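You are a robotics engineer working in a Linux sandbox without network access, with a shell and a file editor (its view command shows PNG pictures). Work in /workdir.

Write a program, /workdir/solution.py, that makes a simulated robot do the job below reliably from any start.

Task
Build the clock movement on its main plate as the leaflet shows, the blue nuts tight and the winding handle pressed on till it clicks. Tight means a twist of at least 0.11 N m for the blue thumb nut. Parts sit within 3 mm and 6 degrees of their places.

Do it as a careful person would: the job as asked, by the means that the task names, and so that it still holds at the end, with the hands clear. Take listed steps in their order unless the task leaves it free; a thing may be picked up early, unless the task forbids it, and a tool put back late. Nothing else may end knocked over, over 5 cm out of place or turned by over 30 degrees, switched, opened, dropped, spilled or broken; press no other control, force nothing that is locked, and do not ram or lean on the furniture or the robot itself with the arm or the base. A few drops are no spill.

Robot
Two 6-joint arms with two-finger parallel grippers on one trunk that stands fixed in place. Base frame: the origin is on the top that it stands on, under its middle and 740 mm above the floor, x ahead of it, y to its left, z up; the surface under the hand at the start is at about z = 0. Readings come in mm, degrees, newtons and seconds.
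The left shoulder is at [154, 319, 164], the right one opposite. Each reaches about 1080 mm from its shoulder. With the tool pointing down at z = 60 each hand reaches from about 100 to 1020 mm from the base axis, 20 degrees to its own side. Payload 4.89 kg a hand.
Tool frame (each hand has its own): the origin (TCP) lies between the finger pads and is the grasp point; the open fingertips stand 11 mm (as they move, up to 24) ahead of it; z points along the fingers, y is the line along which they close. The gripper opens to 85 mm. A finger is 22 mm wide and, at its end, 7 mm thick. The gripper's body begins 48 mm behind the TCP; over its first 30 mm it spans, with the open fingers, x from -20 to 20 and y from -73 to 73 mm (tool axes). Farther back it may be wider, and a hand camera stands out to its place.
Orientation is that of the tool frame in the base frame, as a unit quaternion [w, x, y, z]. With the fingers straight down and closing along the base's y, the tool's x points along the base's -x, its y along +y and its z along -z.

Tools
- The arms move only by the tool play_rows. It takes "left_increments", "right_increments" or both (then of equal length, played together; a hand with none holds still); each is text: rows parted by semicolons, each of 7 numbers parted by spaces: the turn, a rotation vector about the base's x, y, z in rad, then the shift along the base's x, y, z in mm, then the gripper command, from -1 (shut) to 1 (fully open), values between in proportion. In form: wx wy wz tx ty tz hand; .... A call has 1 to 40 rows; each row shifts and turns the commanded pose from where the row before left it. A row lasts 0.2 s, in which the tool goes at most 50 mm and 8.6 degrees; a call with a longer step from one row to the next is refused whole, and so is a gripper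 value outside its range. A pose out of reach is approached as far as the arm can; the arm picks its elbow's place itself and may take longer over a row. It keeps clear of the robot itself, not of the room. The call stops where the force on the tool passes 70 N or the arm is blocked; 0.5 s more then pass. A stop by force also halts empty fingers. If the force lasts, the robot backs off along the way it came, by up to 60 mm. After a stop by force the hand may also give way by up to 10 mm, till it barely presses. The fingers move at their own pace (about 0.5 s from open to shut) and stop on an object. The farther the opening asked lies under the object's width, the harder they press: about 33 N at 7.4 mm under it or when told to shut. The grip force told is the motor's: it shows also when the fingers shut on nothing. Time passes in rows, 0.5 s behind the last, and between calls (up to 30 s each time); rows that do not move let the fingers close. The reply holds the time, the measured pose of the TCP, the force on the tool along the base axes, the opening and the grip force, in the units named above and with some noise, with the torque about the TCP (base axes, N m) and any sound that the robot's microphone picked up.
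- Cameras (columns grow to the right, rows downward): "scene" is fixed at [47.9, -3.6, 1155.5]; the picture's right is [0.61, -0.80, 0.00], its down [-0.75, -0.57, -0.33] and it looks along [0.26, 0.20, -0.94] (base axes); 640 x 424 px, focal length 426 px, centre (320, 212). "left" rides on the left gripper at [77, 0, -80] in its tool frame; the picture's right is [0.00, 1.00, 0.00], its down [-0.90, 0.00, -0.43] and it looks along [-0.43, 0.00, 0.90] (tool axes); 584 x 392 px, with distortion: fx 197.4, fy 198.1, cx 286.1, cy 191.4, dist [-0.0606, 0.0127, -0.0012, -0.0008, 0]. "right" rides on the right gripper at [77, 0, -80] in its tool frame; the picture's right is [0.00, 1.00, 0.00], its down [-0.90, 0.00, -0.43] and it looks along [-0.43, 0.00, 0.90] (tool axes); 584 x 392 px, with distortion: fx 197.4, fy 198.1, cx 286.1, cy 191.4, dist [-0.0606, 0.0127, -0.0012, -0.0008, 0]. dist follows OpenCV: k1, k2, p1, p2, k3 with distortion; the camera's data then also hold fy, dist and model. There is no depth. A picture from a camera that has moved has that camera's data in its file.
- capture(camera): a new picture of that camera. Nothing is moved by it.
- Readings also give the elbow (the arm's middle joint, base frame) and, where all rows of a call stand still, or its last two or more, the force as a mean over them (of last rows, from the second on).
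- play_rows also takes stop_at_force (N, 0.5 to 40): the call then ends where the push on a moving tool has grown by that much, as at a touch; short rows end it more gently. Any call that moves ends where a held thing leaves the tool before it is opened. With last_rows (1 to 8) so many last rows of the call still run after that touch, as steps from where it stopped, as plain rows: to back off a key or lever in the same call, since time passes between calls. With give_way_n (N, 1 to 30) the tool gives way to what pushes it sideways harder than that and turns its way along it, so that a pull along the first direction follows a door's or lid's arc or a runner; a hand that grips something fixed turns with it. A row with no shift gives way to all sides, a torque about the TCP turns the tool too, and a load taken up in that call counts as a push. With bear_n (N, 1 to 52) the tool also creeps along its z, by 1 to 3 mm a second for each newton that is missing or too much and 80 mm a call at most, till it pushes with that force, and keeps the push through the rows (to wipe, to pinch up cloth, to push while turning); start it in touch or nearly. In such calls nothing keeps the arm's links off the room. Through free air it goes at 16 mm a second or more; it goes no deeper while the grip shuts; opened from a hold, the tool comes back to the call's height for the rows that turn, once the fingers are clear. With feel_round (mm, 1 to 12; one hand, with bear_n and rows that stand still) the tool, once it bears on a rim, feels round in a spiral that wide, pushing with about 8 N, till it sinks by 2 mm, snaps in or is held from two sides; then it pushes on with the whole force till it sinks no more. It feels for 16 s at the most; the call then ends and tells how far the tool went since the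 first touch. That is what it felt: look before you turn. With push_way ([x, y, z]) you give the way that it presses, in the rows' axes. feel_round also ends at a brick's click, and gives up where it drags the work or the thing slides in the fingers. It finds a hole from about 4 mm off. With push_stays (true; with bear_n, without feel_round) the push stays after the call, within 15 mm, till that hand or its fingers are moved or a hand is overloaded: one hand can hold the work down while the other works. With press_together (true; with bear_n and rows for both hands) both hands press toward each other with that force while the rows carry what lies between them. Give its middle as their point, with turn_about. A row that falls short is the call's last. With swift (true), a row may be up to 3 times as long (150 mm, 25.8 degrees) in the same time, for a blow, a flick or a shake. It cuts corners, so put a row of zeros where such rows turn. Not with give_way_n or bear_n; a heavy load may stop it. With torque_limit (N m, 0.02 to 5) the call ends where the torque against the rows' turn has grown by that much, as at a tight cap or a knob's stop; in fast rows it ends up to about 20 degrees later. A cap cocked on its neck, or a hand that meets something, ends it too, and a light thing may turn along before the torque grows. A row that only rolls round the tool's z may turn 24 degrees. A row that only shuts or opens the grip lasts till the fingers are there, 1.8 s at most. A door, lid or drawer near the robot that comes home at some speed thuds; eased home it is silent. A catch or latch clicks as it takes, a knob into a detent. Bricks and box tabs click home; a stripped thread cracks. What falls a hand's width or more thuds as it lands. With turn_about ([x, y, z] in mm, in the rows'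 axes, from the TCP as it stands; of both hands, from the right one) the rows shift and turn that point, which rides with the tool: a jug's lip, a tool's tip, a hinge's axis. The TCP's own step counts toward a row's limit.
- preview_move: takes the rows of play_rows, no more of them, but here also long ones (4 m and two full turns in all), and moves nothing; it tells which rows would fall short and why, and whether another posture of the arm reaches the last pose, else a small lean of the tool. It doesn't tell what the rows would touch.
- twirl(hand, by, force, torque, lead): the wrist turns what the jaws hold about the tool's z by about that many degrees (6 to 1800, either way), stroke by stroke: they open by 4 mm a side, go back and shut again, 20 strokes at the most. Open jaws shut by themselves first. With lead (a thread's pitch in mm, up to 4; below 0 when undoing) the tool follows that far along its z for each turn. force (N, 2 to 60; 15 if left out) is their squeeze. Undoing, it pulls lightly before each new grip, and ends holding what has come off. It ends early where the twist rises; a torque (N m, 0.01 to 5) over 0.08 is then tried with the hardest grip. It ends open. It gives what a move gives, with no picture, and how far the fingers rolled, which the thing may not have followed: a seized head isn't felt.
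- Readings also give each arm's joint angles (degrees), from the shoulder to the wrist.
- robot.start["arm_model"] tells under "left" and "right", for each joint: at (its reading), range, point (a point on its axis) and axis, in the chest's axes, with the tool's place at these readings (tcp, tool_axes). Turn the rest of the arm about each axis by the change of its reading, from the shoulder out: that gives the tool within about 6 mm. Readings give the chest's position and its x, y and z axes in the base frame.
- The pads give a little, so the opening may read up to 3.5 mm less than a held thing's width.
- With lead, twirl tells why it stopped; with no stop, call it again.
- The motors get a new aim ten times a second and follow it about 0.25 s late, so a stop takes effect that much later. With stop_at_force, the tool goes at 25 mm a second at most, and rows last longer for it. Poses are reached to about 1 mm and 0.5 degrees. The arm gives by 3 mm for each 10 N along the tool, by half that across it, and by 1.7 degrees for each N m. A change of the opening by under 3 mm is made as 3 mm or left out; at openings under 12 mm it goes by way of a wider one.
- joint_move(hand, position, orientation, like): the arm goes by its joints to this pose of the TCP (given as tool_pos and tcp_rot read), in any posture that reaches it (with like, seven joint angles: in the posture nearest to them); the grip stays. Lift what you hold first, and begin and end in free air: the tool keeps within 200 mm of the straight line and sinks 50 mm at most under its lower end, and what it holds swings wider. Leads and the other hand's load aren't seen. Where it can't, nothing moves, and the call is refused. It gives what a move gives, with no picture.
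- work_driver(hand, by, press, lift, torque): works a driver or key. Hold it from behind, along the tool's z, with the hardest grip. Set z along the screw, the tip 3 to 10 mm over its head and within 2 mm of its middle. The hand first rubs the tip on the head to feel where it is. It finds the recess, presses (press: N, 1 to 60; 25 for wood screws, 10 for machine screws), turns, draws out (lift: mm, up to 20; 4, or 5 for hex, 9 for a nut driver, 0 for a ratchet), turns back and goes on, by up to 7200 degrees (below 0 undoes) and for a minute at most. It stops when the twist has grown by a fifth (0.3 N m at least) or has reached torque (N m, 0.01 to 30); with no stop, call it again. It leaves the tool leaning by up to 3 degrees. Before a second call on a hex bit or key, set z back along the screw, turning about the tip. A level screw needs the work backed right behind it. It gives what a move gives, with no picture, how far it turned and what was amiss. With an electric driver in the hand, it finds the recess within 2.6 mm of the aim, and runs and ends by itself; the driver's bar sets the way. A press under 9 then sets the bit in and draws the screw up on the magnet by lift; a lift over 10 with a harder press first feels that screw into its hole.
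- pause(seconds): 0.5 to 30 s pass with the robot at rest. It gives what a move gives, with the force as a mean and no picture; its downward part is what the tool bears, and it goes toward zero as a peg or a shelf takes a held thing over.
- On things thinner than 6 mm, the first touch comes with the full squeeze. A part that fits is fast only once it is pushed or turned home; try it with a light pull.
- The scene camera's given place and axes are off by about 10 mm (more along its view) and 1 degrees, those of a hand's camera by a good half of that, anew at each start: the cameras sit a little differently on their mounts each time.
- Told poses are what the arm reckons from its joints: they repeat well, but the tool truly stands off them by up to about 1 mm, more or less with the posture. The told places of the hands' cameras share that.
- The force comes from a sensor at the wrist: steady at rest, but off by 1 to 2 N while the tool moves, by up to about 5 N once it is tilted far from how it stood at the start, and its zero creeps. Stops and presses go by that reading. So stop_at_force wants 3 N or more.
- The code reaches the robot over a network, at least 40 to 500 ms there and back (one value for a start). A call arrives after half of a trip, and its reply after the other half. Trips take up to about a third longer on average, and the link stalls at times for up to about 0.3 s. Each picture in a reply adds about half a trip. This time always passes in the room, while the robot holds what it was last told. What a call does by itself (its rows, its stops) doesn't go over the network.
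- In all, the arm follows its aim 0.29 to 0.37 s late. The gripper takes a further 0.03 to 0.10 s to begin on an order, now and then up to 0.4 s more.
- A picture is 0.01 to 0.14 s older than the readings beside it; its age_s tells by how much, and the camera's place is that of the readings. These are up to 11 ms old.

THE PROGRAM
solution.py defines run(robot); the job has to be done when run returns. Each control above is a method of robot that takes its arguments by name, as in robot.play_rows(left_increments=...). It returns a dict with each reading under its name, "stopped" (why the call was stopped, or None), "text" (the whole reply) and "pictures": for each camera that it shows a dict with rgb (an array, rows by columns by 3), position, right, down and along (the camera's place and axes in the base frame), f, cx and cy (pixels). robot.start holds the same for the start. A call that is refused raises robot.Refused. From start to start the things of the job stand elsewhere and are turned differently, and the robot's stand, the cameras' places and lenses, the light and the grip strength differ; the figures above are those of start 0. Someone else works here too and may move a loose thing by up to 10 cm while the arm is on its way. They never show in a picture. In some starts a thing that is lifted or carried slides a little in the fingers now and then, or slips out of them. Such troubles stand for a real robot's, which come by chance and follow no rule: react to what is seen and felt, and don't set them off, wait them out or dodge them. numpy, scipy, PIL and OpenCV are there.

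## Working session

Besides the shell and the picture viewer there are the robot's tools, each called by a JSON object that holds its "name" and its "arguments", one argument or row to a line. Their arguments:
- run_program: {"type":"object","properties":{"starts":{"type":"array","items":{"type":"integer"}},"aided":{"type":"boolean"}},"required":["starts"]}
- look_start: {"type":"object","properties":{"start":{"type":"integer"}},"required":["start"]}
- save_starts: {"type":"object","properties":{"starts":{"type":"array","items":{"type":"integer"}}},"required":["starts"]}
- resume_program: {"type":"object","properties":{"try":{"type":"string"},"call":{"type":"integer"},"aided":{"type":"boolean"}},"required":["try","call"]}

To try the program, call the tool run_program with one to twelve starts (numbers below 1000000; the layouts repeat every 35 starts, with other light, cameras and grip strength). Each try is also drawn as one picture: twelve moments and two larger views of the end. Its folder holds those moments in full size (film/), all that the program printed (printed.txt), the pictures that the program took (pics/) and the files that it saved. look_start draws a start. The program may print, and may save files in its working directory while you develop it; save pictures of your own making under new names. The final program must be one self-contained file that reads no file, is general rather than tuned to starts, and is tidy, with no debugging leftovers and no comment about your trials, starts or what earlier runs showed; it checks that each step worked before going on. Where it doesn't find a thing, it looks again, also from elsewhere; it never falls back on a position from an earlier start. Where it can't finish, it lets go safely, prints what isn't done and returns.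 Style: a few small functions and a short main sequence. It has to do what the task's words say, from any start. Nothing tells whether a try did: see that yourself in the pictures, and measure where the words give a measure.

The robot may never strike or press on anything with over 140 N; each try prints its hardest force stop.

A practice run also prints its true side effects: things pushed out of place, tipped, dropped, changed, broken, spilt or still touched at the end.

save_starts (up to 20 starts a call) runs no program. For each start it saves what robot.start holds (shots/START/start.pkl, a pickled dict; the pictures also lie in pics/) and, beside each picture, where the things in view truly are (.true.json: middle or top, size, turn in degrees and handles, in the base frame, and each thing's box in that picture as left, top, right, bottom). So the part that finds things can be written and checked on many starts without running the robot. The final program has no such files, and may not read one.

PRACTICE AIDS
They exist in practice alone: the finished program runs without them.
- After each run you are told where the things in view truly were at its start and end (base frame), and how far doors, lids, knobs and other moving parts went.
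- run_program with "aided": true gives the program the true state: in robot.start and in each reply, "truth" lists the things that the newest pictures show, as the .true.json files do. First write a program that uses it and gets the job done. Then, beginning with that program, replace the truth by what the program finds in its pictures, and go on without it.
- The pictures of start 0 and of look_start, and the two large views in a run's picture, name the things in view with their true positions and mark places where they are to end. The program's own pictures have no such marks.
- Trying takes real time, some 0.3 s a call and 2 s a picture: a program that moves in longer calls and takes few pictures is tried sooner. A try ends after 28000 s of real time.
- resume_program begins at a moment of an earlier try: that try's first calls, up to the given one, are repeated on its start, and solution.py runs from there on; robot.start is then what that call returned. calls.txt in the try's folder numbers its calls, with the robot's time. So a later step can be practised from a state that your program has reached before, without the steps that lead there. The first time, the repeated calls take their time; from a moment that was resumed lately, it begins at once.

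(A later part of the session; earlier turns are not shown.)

View /workdir/v/m.png

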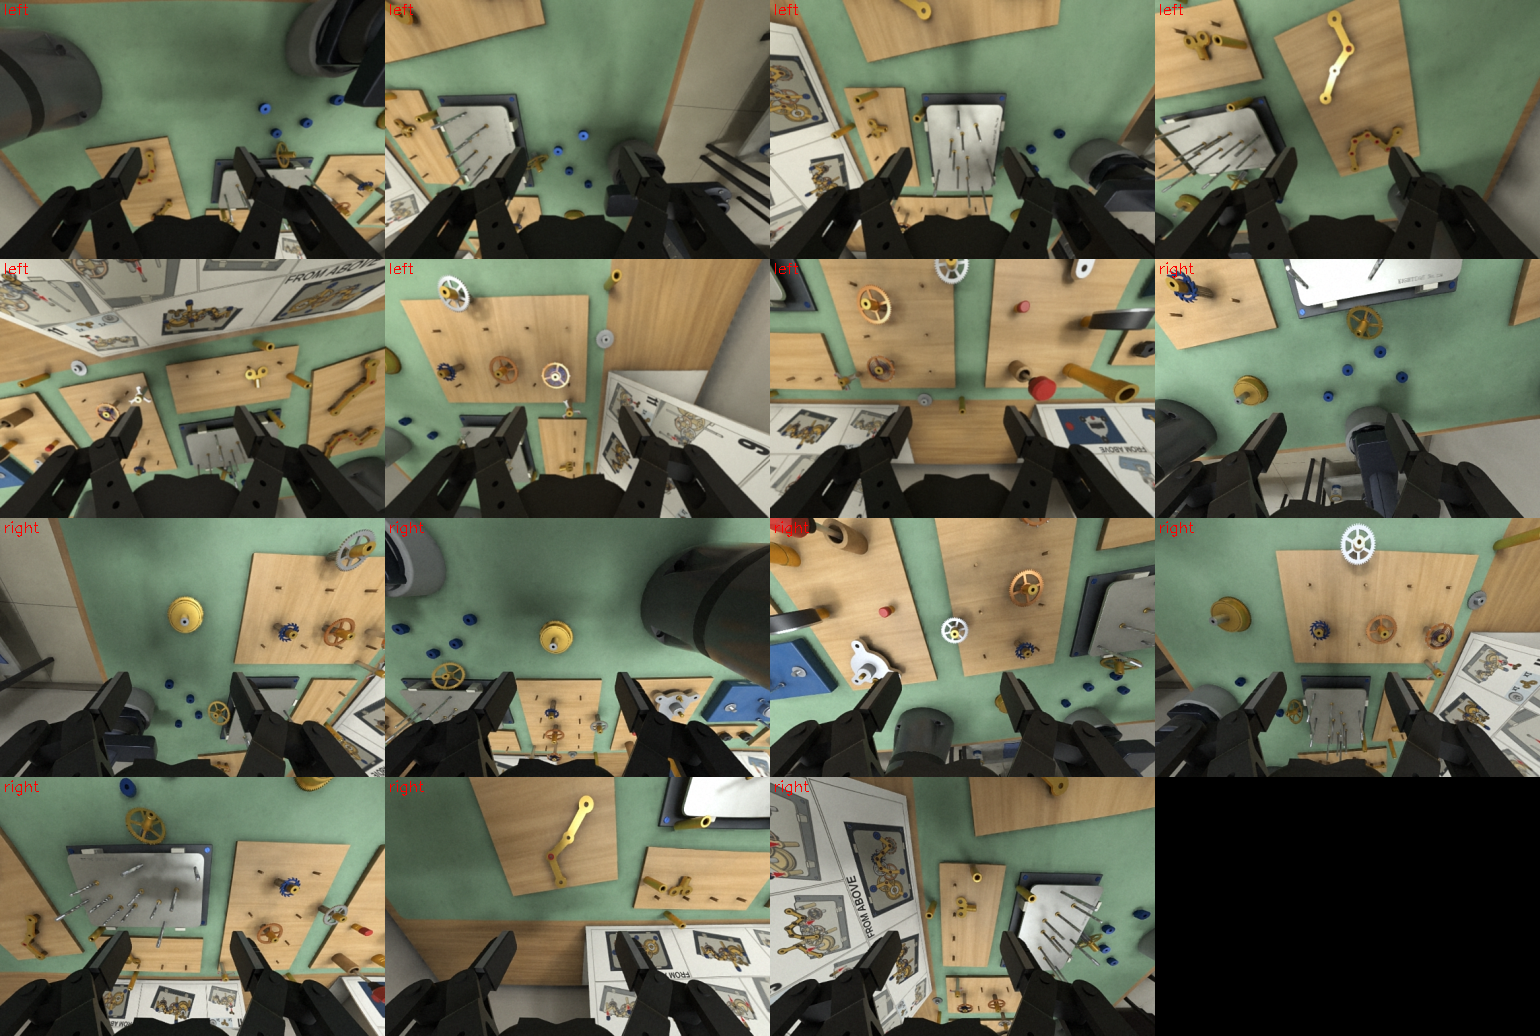

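{"name": "run_program", "arguments": {
  "starts": [4,5,6,7,8,9,10,11,12,13,14,15],
  "aided": true
}}

```text
start 4: the program ran to its end; ended at 248 s after 118 calls; force stops 0; side effects: none; picture: runs/018_start4/film.png
truly, at the start (base frame, mm): mainspring barrel middle [77.0, -172.0, 21.0], turned -166.0 degrees; centre wheel middle [115.0, -55.0, 21.0], turned -9.0 degrees; third wheel middle [336.0, -109.0, 29.0], turned 113.0 degrees; fourth wheel middle [203.0, -245.0, 14.0], turned -156.0 degrees; escape wheel middle [331.0, -179.0, 29.0], turned 84.0 degrees; balance wheel middle [529.0, -79.0, 21.0], turned 114.0 degrees; ratchet wheel middle [446.0, -6.0, 14.0], turned -36.0 degrees; barrel bridge middle [306.0, -577.0, 20.0], turned -79.0 degrees; brass pillar middle [360.0, 26.0, 22.0], turned -88.0 degrees; brass pillar middle [223.0, -330.0, 28.0], turned -160.0 degrees; brass pillar middle [448.0, -276.0, 30.0], turned -71.0 degrees; brass pillar middle [514.0, -227.0, 22.0], turned 4.0 degrees; blue thumb nut middle [389.0, -245.0, 15.0], turned 147.0 degrees; blue thumb nut middle [435.0, -379.0, 15.0], turned -167.0 degrees; winding handle middle [386.0, -421.0, 11.0], turned -31.0 degrees; clock movement leaflet middle [633.0, -352.0, 133.0], turned -90.0 degrees
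truly, at the end (base frame, mm): mainspring barrel middle [77.0, -172.0, 21.0], turned -166.0 degrees; centre wheel middle [115.0, -55.0, 21.0], turned -9.0 degrees; third wheel middle [336.0, -109.0, 29.0], turned 113.0 degrees; fourth wheel middle [203.0, -245.0, 14.0], turned -156.0 degrees; escape wheel middle [331.0, -179.0, 29.0], turned 84.0 degrees; pallet fork middle [129.0, -275.0, 21.0], turned -18.0 degrees; balance wheel middle [529.0, -79.0, 21.0], turned 114.0 degrees; ratchet wheel middle [446.0, -6.0, 14.0], turned -36.0 degrees; barrel bridge middle [306.0, -577.0, 20.0], turned -79.0 degrees; train bridge middle [147.0, -629.0, 20.0], turned -79.0 degrees; brass pillar middle [360.0, 26.0, 22.0], turned -88.0 degrees; brass pillar middle [223.0, -330.0, 28.0], turned -160.0 degrees; brass pillar middle [448.0, -276.0, 30.0], turned -71.0 degrees; brass pillar middle [514.0, -227.0, 22.0], turned 4.0 degrees; blue thumb nut middle [176.0, -358.0, 7.0], turned -110.0 degrees; blue thumb nut middle [389.0, -245.0, 15.0], turned 147.0 degrees
[([292.4, -329.5, -1.0], 0.66, 7), ([291.9, -330.6, -0.5], 0.62, 7)] 22 214

start 5: the program ran to its end; ended at 219 s after 121 calls; force stops 0; side effects: none; picture: runs/018_start5/film.png
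truly, at the start (base frame, mm): mainspring barrel middle [299.0, 166.0, 29.0], turned -174.0 degrees; centre wheel middle [175.0, -116.0, 18.0], turned 5.0 degrees; third wheel middle [521.0, 140.0, 21.0], turned -22.0 degrees; fourth wheel middle [63.0, 194.0, 21.0], turned -179.0 degrees; escape wheel middle [526.0, 216.0, 21.0], turned 17.0 degrees; pallet fork middle [232.0, 57.0, 29.0], turned -4.0 degrees; balance wheel middle [397.0, 182.0, 29.0], turned 117.0 degrees; ratchet wheel middle [280.0, 41.0, 14.0], turned -174.0 degrees; barrel bridge middle [370.0, -382.0, 20.0], turned -96.0 degrees; train bridge middle [203.0, -387.0, 20.0], turned -96.0 degrees; brass pillar middle [403.0, -154.0, 30.0], turned -178.0 degrees; brass pillar middle [371.0, -251.0, 22.0], turned 105.0 degrees; brass pillar middle [138.0, -155.0, 22.0], turned 59.0 degrees; brass pillar middle [518.0, 2.0, 6.0], turned 153.0 degrees; blue thumb nut middle [469.0, -279.0, 7.0], turned -92.0 degrees; blue thumb nut middle [482.0, -201.0, 15.0], turned -40.0 degrees
truly, at the end (base frame, mm): mainspring barrel middle [299.0, 166.0, 29.0], turned -174.0 degrees; centre wheel middle [175.0, -116.0, 18.0], turned 5.0 degrees; third wheel middle [521.0, 140.0, 21.0], turned -22.0 degrees; fourth wheel middle [63.0, 194.0, 21.0], turned -179.0 degrees; escape wheel middle [526.0, 216.0, 21.0], turned 17.0 degrees; pallet fork middle [232.0, 57.0, 29.0], turned -4.0 degrees; balance wheel middle [397.0, 182.0, 29.0], turned 117.0 degrees; ratchet wheel middle [280.0, 41.0, 14.0], turned -174.0 degrees; barrel bridge middle [370.0, -382.0, 20.0], turned -96.0 degrees; train bridge middle [203.0, -387.0, 20.0], turned -96.0 degrees; brass pillar middle [403.0, -154.0, 30.0], turned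 -178.0 degrees; brass pillar middle [371.0, -251.0, 22.0], turned 105.0 degrees; brass pillar middle [138.0, -155.0, 22.0], turned 59.0 degrees; brass pillar middle [518.0, 2.0, 6.0], turned 153.0 degrees; blue thumb nut middle [469.0, -279.0, 7.0], turned -92.0 degrees; blue thumb nut middle [482.0, -201.0, 15.0], turned -40.0 degrees
[([291.3, -131.0, 0.3], 0.62, 7), ([292.4, -129.6, -1.8], 0.44, 7)] 16 198

start 6: the program ran to its end; ended at 210 s after 121 calls; force stops 0; side effects: none; picture: runs/018_start6/film.png
truly, at the start (base frame, mm): mainspring barrel middle [260.0, 247.0, 29.0], turned -90.0 degrees; centre wheel middle [292.0, 144.0, 29.0], turned 59.0 degrees; third wheel middle [199.0, 22.0, 16.0], turned -128.0 degrees; fourth wheel middle [435.0, 308.0, 21.0], turned -177.0 degrees; escape wheel middle [460.0, 182.0, 29.0], turned 18.0 degrees; pallet fork middle [513.0, 286.0, 21.0], turned 101.0 degrees; balance wheel middle [135.0, 85.0, 21.0], turned -70.0 degrees; ratchet wheel middle [179.0, 320.0, 6.0], turned -1.0 degrees; barrel bridge middle [371.0, -261.0, 20.0], turned -85.0 degrees; train bridge middle [208.0, -296.0, 20.0], turned -85.0 degrees; brass pillar middle [465.0, 109.0, 13.0], turned -41.0 degrees; brass pillar middle [296.0, 79.0, 28.0], turned 13.0 degrees; brass pillar middle [174.0, -124.0, 22.0], turned -139.0 degrees; brass pillar middle [382.0, -2.0, 22.0], turned 110.0 degrees; blue thumb nut middle [485.0, -80.0, 15.0], turned -18.0 degrees; blue thumb nut middle [420.0, -61.0, 15.0], turned 147.0 degrees
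truly, at the end (base frame, mm): mainspring barrel middle [260.0, 247.0, 29.0], turned -90.0 degrees; centre wheel middle [292.0, 144.0, 29.0], turned 59.0 degrees; third wheel middle [199.0, 22.0, 16.0], turned -128.0 degrees; fourth wheel middle [435.0, 308.0, 21.0], turned -177.0 degrees; escape wheel middle [460.0, 182.0, 29.0], turned 18.0 degrees; pallet fork middle [513.0, 286.0, 21.0], turned 101.0 degrees; balance wheel middle [135.0, 85.0, 21.0], turned -70.0 degrees; ratchet wheel middle [179.0, 320.0, 6.0], turned -1.0 degrees; barrel bridge middle [371.0, -261.0, 20.0], turned -85.0 degrees; train bridge middle [208.0, -296.0, 20.0], turned -85.0 degrees; brass pillar middle [465.0, 109.0, 13.0], turned -41.0 degrees; brass pillar middle [296.0, 79.0, 28.0], turned 13.0 degrees; brass pillar middle [174.0, -124.0, 22.0], turned -139.0 degrees; brass pillar middle [382.0, -2.0, 22.0], turned 110.0 degrees; blue thumb nut middle [485.0, -80.0, 15.0], turned -18.0 degrees; blue thumb nut middle [420.0, -61.0, 15.0], turned 147.0 degrees
[([292.3, -29.9, -0.5], 0.66, 7), ([292.3, -30.7, 0.7], 0.31, 7)] 16 190

start 7: the program ran to its end; ended at 236 s after 133 calls; force stops 0; side effects: none; picture: runs/018_start7/film.png
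truly, at the start (base frame, mm): mainspring barrel middle [195.0, 333.0, 26.0], turned 162.0 degrees; centre wheel middle [258.0, 258.0, 29.0], turned -90.0 degrees; third wheel middle [310.0, 352.0, 29.0], turned -2.0 degrees; fourth wheel middle [396.0, 345.0, 29.0], turned -82.0 degrees; escape wheel middle [306.0, 190.0, 21.0], turned -135.0 degrees; pallet fork middle [465.0, 389.0, 29.0], turned 117.0 degrees; balance wheel middle [162.0, 190.0, 21.0], turned -124.0 degrees; ratchet wheel middle [281.0, 408.0, 10.0], turned -140.0 degrees; barrel bridge middle [337.0, -199.0, 20.0], turned -93.0 degrees; train bridge middle [170.0, -212.0, 20.0], turned -93.0 degrees; brass pillar middle [283.0, -96.0, 22.0], turned -180.0 degrees; brass pillar middle [441.0, 47.0, 30.0], turned -136.0 degrees; brass pillar middle [359.0, 43.0, 28.0], turned -142.0 degrees; brass pillar middle [271.0, -40.0, 28.0], turned 35.0 degrees; blue thumb nut middle [209.0, 103.0, 9.0], turned 83.0 degrees; blue thumb nut middle [492.0, 2.0, 15.0], turned -179.0 degrees
truly, at the end (base frame, mm): mainspring barrel middle [195.0, 333.0, 26.0], turned 162.0 degrees; centre wheel middle [258.0, 258.0, 29.0], turned -90.0 degrees; third wheel middle [310.0, 352.0, 29.0], turned -2.0 degrees; fourth wheel middle [396.0, 345.0, 29.0], turned -82.0 degrees; escape wheel middle [306.0, 190.0, 21.0], turned -135.0 degrees; pallet fork middle [465.0, 389.0, 29.0], turned 117.0 degrees; balance wheel middle [162.0, 190.0, 21.0], turned -124.0 degrees; ratchet wheel middle [281.0, 408.0, 10.0], turned -140.0 degrees; barrel bridge middle [337.0, -199.0, 20.0], turned -93.0 degrees; train bridge middle [170.0, -212.0, 20.0], turned -93.0 degrees; brass pillar middle [441.0, 47.0, 30.0], turned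 -136.0 degrees; brass pillar middle [359.0, 43.0, 28.0], turned -142.0 degrees; blue thumb nut middle [209.0, 103.0, 9.0], turned 83.0 degrees; blue thumb nut middle [492.0, 2.0, 15.0], turned -179.0 degrees; blue thumb nut middle [375.0, 122.0, 7.0], turned 155.0 degrees; blue thumb nut middle [174.0, 32.0, 7.0], turned 59.0 degrees
[([292.2, 70.1, 0.4], 0.37, 7), ([291.3, 70.0, -1.2], 0.61, 7)] 16 213

start 8: the program ran to its end; ended at 305 s after 148 calls; force stops 0; side effects: none; picture: runs/018_start8/film.png
truly, at the start (base frame, mm): mainspring barrel middle [280.0, 286.0, 29.0], turned -77.0 degrees; centre wheel middle [350.0, 99.0, 19.0], turned 99.0 degrees; third wheel middle [487.0, 190.0, 29.0], turned 40.0 degrees; fourth wheel middle [153.0, 325.0, 21.0], turned 72.0 degrees; escape wheel middle [204.0, 101.0, 11.0], turned -8.0 degrees; pallet fork middle [447.0, 123.0, 29.0], turned 13.0 degrees; balance wheel middle [224.0, 52.0, 27.0], turned -15.0 degrees; ratchet wheel middle [356.0, 256.0, 14.0], turned -169.0 degrees; barrel bridge middle [434.0, -255.0, 20.0], turned -89.0 degrees; train bridge middle [268.0, -279.0, 20.0], turned -89.0 degrees; brass pillar middle [188.0, -59.0, 22.0], turned -11.0 degrees; brass pillar middle [513.0, 2.0, 22.0], turned 134.0 degrees; brass pillar middle [519.0, 253.0, 22.0], turned 170.0 degrees; brass pillar middle [421.0, -121.0, 30.0], turned -76.0 degrees; blue thumb nut middle [503.0, 92.0, 8.0], turned -168.0 degrees; blue thumb nut middle [383.0, -100.0, 9.0], turned 93.0 degrees
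truly, at the end (base frame, mm): mainspring barrel middle [280.0, 286.0, 29.0], turned -77.0 degrees; centre wheel middle [350.0, 99.0, 19.0], turned 99.0 degrees; third wheel middle [487.0, 190.0, 29.0], turned 40.0 degrees; fourth wheel middle [153.0, 325.0, 21.0], turned 72.0 degrees; escape wheel middle [204.0, 101.0, 11.0], turned -8.0 degrees; pallet fork middle [447.0, 123.0, 29.0], turned 13.0 degrees; balance wheel middle [224.0, 52.0, 27.0], turned -15.0 degrees; ratchet wheel middle [356.0, 256.0, 14.0], turned -169.0 degrees; barrel bridge middle [434.0, -255.0, 20.0], turned -89.0 degrees; train bridge middle [268.0, -279.0, 20.0], turned -89.0 degrees; brass pillar middle [188.0, -59.0, 22.0], turned -11.0 degrees; brass pillar middle [513.0, 2.0, 22.0], turned 134.0 degrees; brass pillar middle [519.0, 253.0, 22.0], turned 170.0 degrees; brass pillar middle [421.0, -121.0, 30.0], turned -76.0 degrees; blue thumb nut middle [503.0, 92.0, 8.0], turned -168.0 degrees; blue thumb nut middle [383.0, -100.0, 9.0], turned 93.0 degrees
[([291.9, -30.1, -0.6], 0.63, 7), ([292.2, -29.4, -0.2], 0.53, 7)] 17 266

start 9: the program ran to its end; ended at 246 s after 139 calls; force stops 0; side effects: none; picture: runs/018_start9/film.png
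truly, at the start (base frame, mm): mainspring barrel middle [38.0, 110.0, 21.0], turned -32.0 degrees; centre wheel middle [215.0, -83.0, 27.0], turned 175.0 degrees; third wheel middle [339.0, 219.0, 29.0], turned -35.0 degrees; fourth wheel middle [120.0, 109.0, 21.0], turned 50.0 degrees; escape wheel middle [85.0, 261.0, 21.0], turned 20.0 degrees; pallet fork middle [320.0, 360.0, 21.0], turned 51.0 degrees; balance wheel middle [335.0, 9.0, 16.0], turned 101.0 degrees; ratchet wheel middle [474.0, 336.0, 6.0], turned 135.0 degrees; barrel bridge middle [359.0, -213.0, 20.0], turned -88.0 degrees; train bridge middle [194.0, -242.0, 20.0], turned -88.0 degrees; brass pillar middle [432.0, 26.0, 30.0], turned -149.0 degrees; brass pillar middle [321.0, 161.0, 6.0], turned 90.0 degrees; brass pillar middle [327.0, -42.0, 20.0], turned 32.0 degrees; brass pillar middle [462.0, -280.0, 22.0], turned -72.0 degrees; blue thumb nut middle [404.0, 112.0, 15.0], turned 146.0 degrees; blue thumb nut middle [326.0, 63.0, 9.0], turned -92.0 degrees
truly, at the end (base frame, mm): mainspring barrel middle [38.0, 110.0, 21.0], turned -32.0 degrees; centre wheel middle [215.0, -83.0, 27.0], turned 175.0 degrees; third wheel middle [339.0, 219.0, 29.0], turned -35.0 degrees; fourth wheel middle [120.0, 109.0, 21.0], turned 50.0 degrees; escape wheel middle [85.0, 261.0, 21.0], turned 20.0 degrees; pallet fork middle [320.0, 360.0, 21.0], turned 51.0 degrees; balance wheel middle [335.0, 9.0, 16.0], turned 101.0 degrees; barrel bridge middle [359.0, -213.0, 20.0], turned -88.0 degrees; train bridge middle [194.0, -242.0, 20.0], turned -88.0 degrees; brass pillar middle [432.0, 26.0, 30.0], turned -149.0 degrees; brass pillar middle [321.0, 161.0, 6.0], turned 90.0 degrees; brass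 pillar middle [327.0, -42.0, 20.0], turned 32.0 degrees; brass pillar middle [462.0, -280.0, 22.0], turned -72.0 degrees; blue thumb nut middle [326.0, 63.0, 9.0], turned -92.0 degrees; blue thumb nut middle [351.0, -113.0, 7.0], turned -117.0 degrees; blue thumb nut middle [465.0, -27.0, 9.0], turned 88.0 degrees
[([242.1, 20.2, -0.1], 0.6, 7), ([241.4, 19.5, -1.3], 0.65, 7)] 16 226

start 10: the program ran to its end; ended at 218 s after 128 calls; force stops 0; side effects: none; picture: runs/018_start10/film.png
truly, at the start (base frame, mm): mainspring barrel middle [110.0, 114.0, 21.0], turned -6.0 degrees; centre wheel middle [183.0, 198.0, 21.0], turned -65.0 degrees; third wheel middle [182.0, 397.0, 16.0], turned -74.0 degrees; fourth wheel middle [406.0, 408.0, 21.0], turned -21.0 degrees; escape wheel middle [463.0, 196.0, 15.0], turned 169.0 degrees; pallet fork middle [328.0, 352.0, 29.0], turned -163.0 degrees; balance wheel middle [355.0, 221.0, 29.0], turned 15.0 degrees; ratchet wheel middle [530.0, 324.0, 6.0], turned 17.0 degrees; barrel bridge middle [334.0, -222.0, 20.0], turned -114.0 degrees; train bridge middle [173.0, -175.0, 20.0], turned -114.0 degrees; brass pillar middle [415.0, 109.0, 30.0], turned 45.0 degrees; brass pillar middle [320.0, 174.0, 28.0], turned -30.0 degrees; brass pillar middle [389.0, 150.0, 12.0], turned 50.0 degrees; brass pillar middle [372.0, 28.0, 22.0], turned 19.0 degrees; blue thumb nut middle [172.0, -3.0, 7.0], turned 95.0 degrees; blue thumb nut middle [177.0, 67.0, 7.0], turned 176.0 degrees
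truly, at the end (base frame, mm): mainspring barrel middle [110.0, 114.0, 21.0], turned -6.0 degrees; centre wheel middle [183.0, 198.0, 21.0], turned -65.0 degrees; third wheel middle [182.0, 397.0, 16.0], turned -74.0 degrees; fourth wheel middle [406.0, 408.0, 21.0], turned -21.0 degrees; escape wheel middle [463.0, 196.0, 15.0], turned 169.0 degrees; pallet fork middle [328.0, 352.0, 29.0], turned -163.0 degrees; balance wheel middle [355.0, 221.0, 29.0], turned 15.0 degrees; ratchet wheel middle [530.0, 324.0, 6.0], turned 17.0 degrees; barrel bridge middle [334.0, -222.0, 20.0], turned -114.0 degrees; train bridge middle [173.0, -175.0, 20.0], turned -114.0 degrees; brass pillar middle [415.0, 109.0, 30.0], turned 45.0 degrees; brass pillar middle [320.0, 174.0, 28.0], turned -30.0 degrees; brass pillar middle [389.0, 150.0, 12.0], turned 50.0 degrees; brass pillar middle [372.0, 28.0, 22.0], turned 19.0 degrees; blue thumb nut middle [172.0, -3.0, 7.0], turned 95.0 degrees; blue thumb nut middle [177.0, 67.0, 7.0], turned 176.0 degrees
[([292.9, 69.7, -0.4], 0.6, 7), ([290.8, 70.4, -0.6], 0.61, 7)] 16 201

start 11: the program ran to its end; ended at 200 s after 121 calls; force stops 0; side effects: none; picture: runs/018_start11/film.png
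truly, at the start (base frame, mm): mainspring barrel middle [74.0, 174.0, 21.0], turned 48.0 degrees; centre wheel middle [320.0, 394.0, 29.0], turned -19.0 degrees; third wheel middle [402.0, 403.0, 21.0], turned 174.0 degrees; fourth wheel middle [393.0, 255.0, 29.0], turned 0.0 degrees; escape wheel middle [248.0, 221.0, 29.0], turned 38.0 degrees; pallet fork middle [409.0, 344.0, 29.0], turned 176.0 degrees; balance wheel middle [200.0, 140.0, 13.0], turned 98.0 degrees; ratchet wheel middle [525.0, 405.0, 6.0], turned 28.0 degrees; barrel bridge middle [331.0, -161.0, 20.0], turned -70.0 degrees; brass pillar middle [225.0, -8.0, 28.0], turned 148.0 degrees; brass pillar middle [295.0, 193.0, 22.0], turned 29.0 degrees; brass pillar middle [298.0, -69.0, 6.0], turned -2.0 degrees; brass pillar middle [156.0, -45.0, 22.0], turned -153.0 degrees; blue thumb nut middle [486.0, 4.0, 15.0], turned -115.0 degrees; blue thumb nut middle [161.0, 74.0, 7.0], turned -74.0 degrees; blue thumb nut middle [436.0, 121.0, 15.0], turned 26.0 degrees
truly, at the end (base frame, mm): mainspring barrel middle [74.0, 174.0, 21.0], turned 48.0 degrees; centre wheel middle [320.0, 394.0, 29.0], turned -19.0 degrees; escape wheel middle [248.0, 221.0, 29.0], turned 38.0 degrees; balance wheel middle [200.0, 140.0, 13.0], turned 98.0 degrees; ratchet wheel middle [525.0, 405.0, 6.0], turned 28.0 degrees; barrel bridge middle [331.0, -161.0, 20.0], turned -70.0 degrees; train bridge middle [183.0, -238.0, 20.0], turned -70.0 degrees; brass pillar middle [225.0, -8.0, 28.0], turned 148.0 degrees; brass pillar middle [295.0, 193.0, 22.0], turned 29.0 degrees; brass pillar middle [298.0, -69.0, 6.0], turned -2.0 degrees; brass pillar middle [156.0, -45.0, 22.0], turned -153.0 degrees; blue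 thumb nut middle [486.0, 4.0, 15.0], turned -115.0 degrees; blue thumb nut middle [161.0, 74.0, 7.0], turned -74.0 degrees; blue thumb nut middle [436.0, 121.0, 15.0], turned 26.0 degrees; blue thumb nut middle [386.0, -5.0, 7.0], turned -122.0 degrees; winding handle middle [467.0, -49.0, 9.0], turned 148.0 degrees
[([292.3, 69.8, -1.1], 0.64, 7), ([291.1, 70.6, -1.8], 0.56, 7)] 17 185

start 12: the program ran to its end; ended at 184 s after 108 calls; force stops 0; side effects: none; picture: runs/018_start12/film.png
truly, at the start (base frame, mm): mainspring barrel middle [236.0, 214.0, 29.0], turned 79.0 degrees; centre wheel middle [171.0, -30.0, 21.0], turned 95.0 degrees; third wheel middle [309.0, 105.0, 19.0], turned 66.0 degrees; fourth wheel middle [78.0, 90.0, 21.0], turned -14.0 degrees; escape wheel middle [396.0, 153.0, 29.0], turned -2.0 degrees; pallet fork middle [300.0, 282.0, 29.0], turned -109.0 degrees; balance wheel middle [362.0, -116.0, 27.0], turned 89.0 degrees; ratchet wheel middle [245.0, 122.0, 14.0], turned -138.0 degrees; barrel bridge middle [385.0, -259.0, 20.0], turned -91.0 degrees; train bridge middle [219.0, -278.0, 20.0], turned -91.0 degrees; brass pillar middle [523.0, 291.0, 22.0], turned -164.0 degrees; brass pillar middle [370.0, 82.0, 22.0], turned -60.0 degrees; brass pillar middle [507.0, 64.0, 22.0], turned 176.0 degrees; brass pillar middle [454.0, -27.0, 30.0], turned -173.0 degrees; blue thumb nut middle [487.0, -67.0, 15.0], turned 174.0 degrees; blue thumb nut middle [111.0, -76.0, 7.0], turned 47.0 degrees
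truly, at the end (base frame, mm): mainspring barrel middle [236.0, 214.0, 29.0], turned 79.0 degrees; centre wheel middle [171.0, -30.0, 21.0], turned 95.0 degrees; third wheel middle [309.0, 105.0, 19.0], turned 66.0 degrees; fourth wheel middle [78.0, 90.0, 21.0], turned -14.0 degrees; escape wheel middle [396.0, 153.0, 29.0], turned -2.0 degrees; pallet fork middle [300.0, 282.0, 29.0], turned -109.0 degrees; ratchet wheel middle [245.0, 122.0, 14.0], turned -138.0 degrees; barrel bridge middle [385.0, -259.0, 20.0], turned -91.0 degrees; train bridge middle [219.0, -278.0, 20.0], turned -91.0 degrees; brass pillar middle [523.0, 291.0, 22.0], turned -164.0 degrees; brass pillar middle [370.0, 82.0, 22.0], turned -60.0 degrees; brass pillar middle [507.0, 64.0, 22.0], turned 176.0 degrees; brass pillar middle [454.0, -27.0, 30.0], turned -173.0 degrees; blue thumb nut middle [487.0, -67.0, 15.0], turned 174.0 degrees; blue thumb nut middle [111.0, -76.0, 7.0], turned 47.0 degrees; blue thumb nut middle [382.0, 1.0, 7.0], turned -22.0 degrees
[([291.5, -28.7, -1.5], 0.69, 7), ([291.5, -30.7, -3.5], 0.43, 7)] 16 168

start 13: the program ran to its end; ended at 233 s after 139 calls; force stops 0; side effects: none; picture: runs/018_start13/film.png
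truly, at the start (base frame, mm): mainspring barrel middle [259.0, 254.0, 29.0], turned -90.0 degrees; fourth wheel middle [326.0, 295.0, 29.0], turned -55.0 degrees; escape wheel middle [461.0, 167.0, 29.0], turned -150.0 degrees; pallet fork middle [398.0, 14.0, 19.0], turned 5.0 degrees; ratchet wheel middle [345.0, 189.0, 14.0], turned 111.0 degrees; barrel bridge middle [446.0, -261.0, 20.0], turned -85.0 degrees; train bridge middle [283.0, -298.0, 20.0], turned -85.0 degrees; brass pillar middle [465.0, -141.0, 30.0], turned -153.0 degrees; brass pillar middle [348.0, -170.0, 6.0], turned -5.0 degrees; brass pillar middle [373.0, -55.0, 22.0], turned 29.0 degrees; blue thumb nut middle [514.0, 71.0, 7.0], turned 59.0 degrees; blue thumb nut middle [409.0, -164.0, 7.0], turned 179.0 degrees; blue thumb nut middle [382.0, -101.0, 9.0], turned -77.0 degrees; pump plunger middle [455.0, 400.0, 53.0], turned -90.0 degrees; clock movement leaflet middle [639.0, -14.0, 133.0], turned -90.0 degrees; bridge board middle [366.0, -290.0, 9.0], turned -85.0 degrees
truly, at the end (base frame, mm): mainspring barrel middle [259.0, 254.0, 29.0], turned -90.0 degrees; centre wheel middle [152.0, 35.0, 21.0], turned -93.0 degrees; third wheel middle [122.0, 142.0, 21.0], turned 133.0 degrees; fourth wheel middle [326.0, 295.0, 29.0], turned -55.0 degrees; escape wheel middle [461.0, 167.0, 29.0], turned -150.0 degrees; pallet fork middle [398.0, 14.0, 19.0], turned 5.0 degrees; balance wheel middle [133.0, 218.0, 21.0], turned 100.0 degrees; ratchet wheel middle [345.0, 189.0, 14.0], turned 111.0 degrees; barrel bridge middle [446.0, -261.0, 20.0], turned -85.0 degrees; train bridge middle [283.0, -298.0, 20.0], turned -85.0 degrees; brass pillar middle [465.0, -141.0, 30.0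], turned -153.0 degrees; brass pillar middle [348.0, -170.0, 6.0], turned -5.0 degrees; brass pillar middle [373.0, -55.0, 22.0], turned 29.0 degrees; brass pillar middle [180.0, -131.0, 6.0], turned 176.0 degrees; blue thumb nut middle [287.0, -137.0, 13.0], turned -146.0 degrees; blue thumb nut middle [514.0, 71.0, 7.0], turned 59.0 degrees
[([292.1, -29.8, 2.3], 0.52, 7), ([291.4, -30.4, -1.2], 0.68, 7)] 23 209

start 14: the program ran to its end; ended at 203 s after 106 calls; force stops 0; side effects: none; picture: runs/018_start14/film.png
truly, at the start (base frame, mm): mainspring barrel middle [59.0, 104.0, 21.0], turned 82.0 degrees; centre wheel middle [101.0, 263.0, 21.0], turned -67.0 degrees; third wheel middle [440.0, 407.0, 21.0], turned 171.0 degrees; fourth wheel middle [288.0, 180.0, 27.0], turned 58.0 degrees; escape wheel middle [261.0, 316.0, 29.0], turned 161.0 degrees; pallet fork middle [464.0, 287.0, 29.0], turned 123.0 degrees; balance wheel middle [331.0, 246.0, 29.0], turned 33.0 degrees; ratchet wheel middle [399.0, 231.0, 14.0], turned -19.0 degrees; barrel bridge middle [445.0, -164.0, 20.0], turned -92.0 degrees; train bridge middle [279.0, -179.0, 20.0], turned -92.0 degrees; brass pillar middle [355.0, -58.0, 22.0], turned -117.0 degrees; brass pillar middle [397.0, 82.0, 30.0], turned 54.0 degrees; brass pillar middle [525.0, 376.0, 22.0], turned 103.0 degrees; brass pillar middle [462.0, 195.0, 22.0], turned 147.0 degrees; blue thumb nut middle [354.0, 181.0, 13.0], turned -42.0 degrees; blue thumb nut middle [524.0, 293.0, 7.0], turned -7.0 degrees
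truly, at the end (base frame, mm): mainspring barrel middle [59.0, 104.0, 21.0], turned 82.0 degrees; centre wheel middle [101.0, 263.0, 21.0], turned -67.0 degrees; third wheel middle [440.0, 407.0, 21.0], turned 171.0 degrees; fourth wheel middle [288.0, 180.0, 27.0], turned 58.0 degrees; escape wheel middle [261.0, 316.0, 29.0], turned 161.0 degrees; pallet fork middle [464.0, 287.0, 29.0], turned 123.0 degrees; balance wheel middle [331.0, 246.0, 29.0], turned 33.0 degrees; ratchet wheel middle [399.0, 231.0, 14.0], turned -19.0 degrees; barrel bridge middle [445.0, -164.0, 20.0], turned -92.0 degrees; train bridge middle [279.0, -179.0, 20.0], turned -92.0 degrees; brass pillar middle [397.0, 82.0, 30.0], turned 54.0 degrees; brass pillar middle [525.0, 376.0, 22.0], turned 103.0 degrees; brass pillar middle [462.0, 195.0, 22.0], turned 147.0 degrees; blue thumb nut middle [354.0, 181.0, 13.0], turned -42.0 degrees; blue thumb nut middle [104.0, -55.0, 7.0], turned 32.0 degrees; blue thumb nut middle [524.0, 293.0, 7.0], turned -7.0 degrees
[([291.4, 70.3, -0.9], 0.68, 7), ([292.0, 69.4, -1.3], 0.65, 7)] 18 182

start 15: the program ran to its end; ended at 170 s after 108 calls; force stops 0; side effects: none; picture: runs/018_start15/film.png
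truly, at the start (base frame, mm): mainspring barrel middle [47.0, 190.0, 21.0], turned -68.0 degrees; centre wheel middle [165.0, -60.0, 21.0], turned -36.0 degrees; third wheel middle [180.0, 81.0, 21.0], turned 39.0 degrees; fourth wheel middle [326.0, 198.0, 29.0], turned 93.0 degrees; escape wheel middle [331.0, 311.0, 21.0], turned -176.0 degrees; pallet fork middle [522.0, 305.0, 21.0], turned -69.0 degrees; balance wheel middle [347.0, 92.0, 21.0], turned -107.0 degrees; ratchet wheel middle [401.0, 283.0, 14.0], turned -33.0 degrees; barrel bridge middle [398.0, -291.0, 20.0], turned -100.0 degrees; train bridge middle [231.0, -284.0, 20.0], turned -100.0 degrees; brass pillar middle [254.0, 103.0, 13.0], turned -163.0 degrees; brass pillar middle [464.0, 42.0, 30.0], turned 99.0 degrees; brass pillar middle [179.0, 17.0, 22.0], turned 84.0 degrees; brass pillar middle [384.0, -28.0, 22.0], turned 76.0 degrees; blue thumb nut middle [473.0, -82.0, 15.0], turned 111.0 degrees; blue thumb nut middle [286.0, 323.0, 7.0], turned 125.0 degrees
truly, at the end (base frame, mm): mainspring barrel middle [47.0, 190.0, 21.0], turned -68.0 degrees; centre wheel middle [165.0, -60.0, 21.0], turned -36.0 degrees; third wheel middle [180.0, 81.0, 21.0], turned 39.0 degrees; fourth wheel middle [326.0, 198.0, 29.0], turned 93.0 degrees; escape wheel middle [331.0, 311.0, 21.0], turned -176.0 degrees; pallet fork middle [522.0, 305.0, 21.0], turned -69.0 degrees; balance wheel middle [347.0, 92.0, 21.0], turned -107.0 degrees; ratchet wheel middle [401.0, 283.0, 14.0], turned -33.0 degrees; barrel bridge middle [398.0, -291.0, 20.0], turned -100.0 degrees; train bridge middle [231.0, -284.0, 20.0], turned -100.0 degrees; brass pillar middle [254.0, 103.0, 13.0], turned -163.0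 degrees; brass pillar middle [464.0, 42.0, 30.0], turned 99.0 degrees; brass pillar middle [179.0, 17.0, 22.0], turned 84.0 degrees; blue thumb nut middle [473.0, -82.0, 15.0], turned 111.0 degrees; blue thumb nut middle [286.0, 323.0, 7.0], turned 125.0 degrees; blue thumb nut middle [517.0, -136.0, 9.0], turned -93.0 degrees
[([291.7, -30.3, -0.1], 0.57, 7), ([292.8, -29.6, -0.9], 0.65, 7)] 16 160
```

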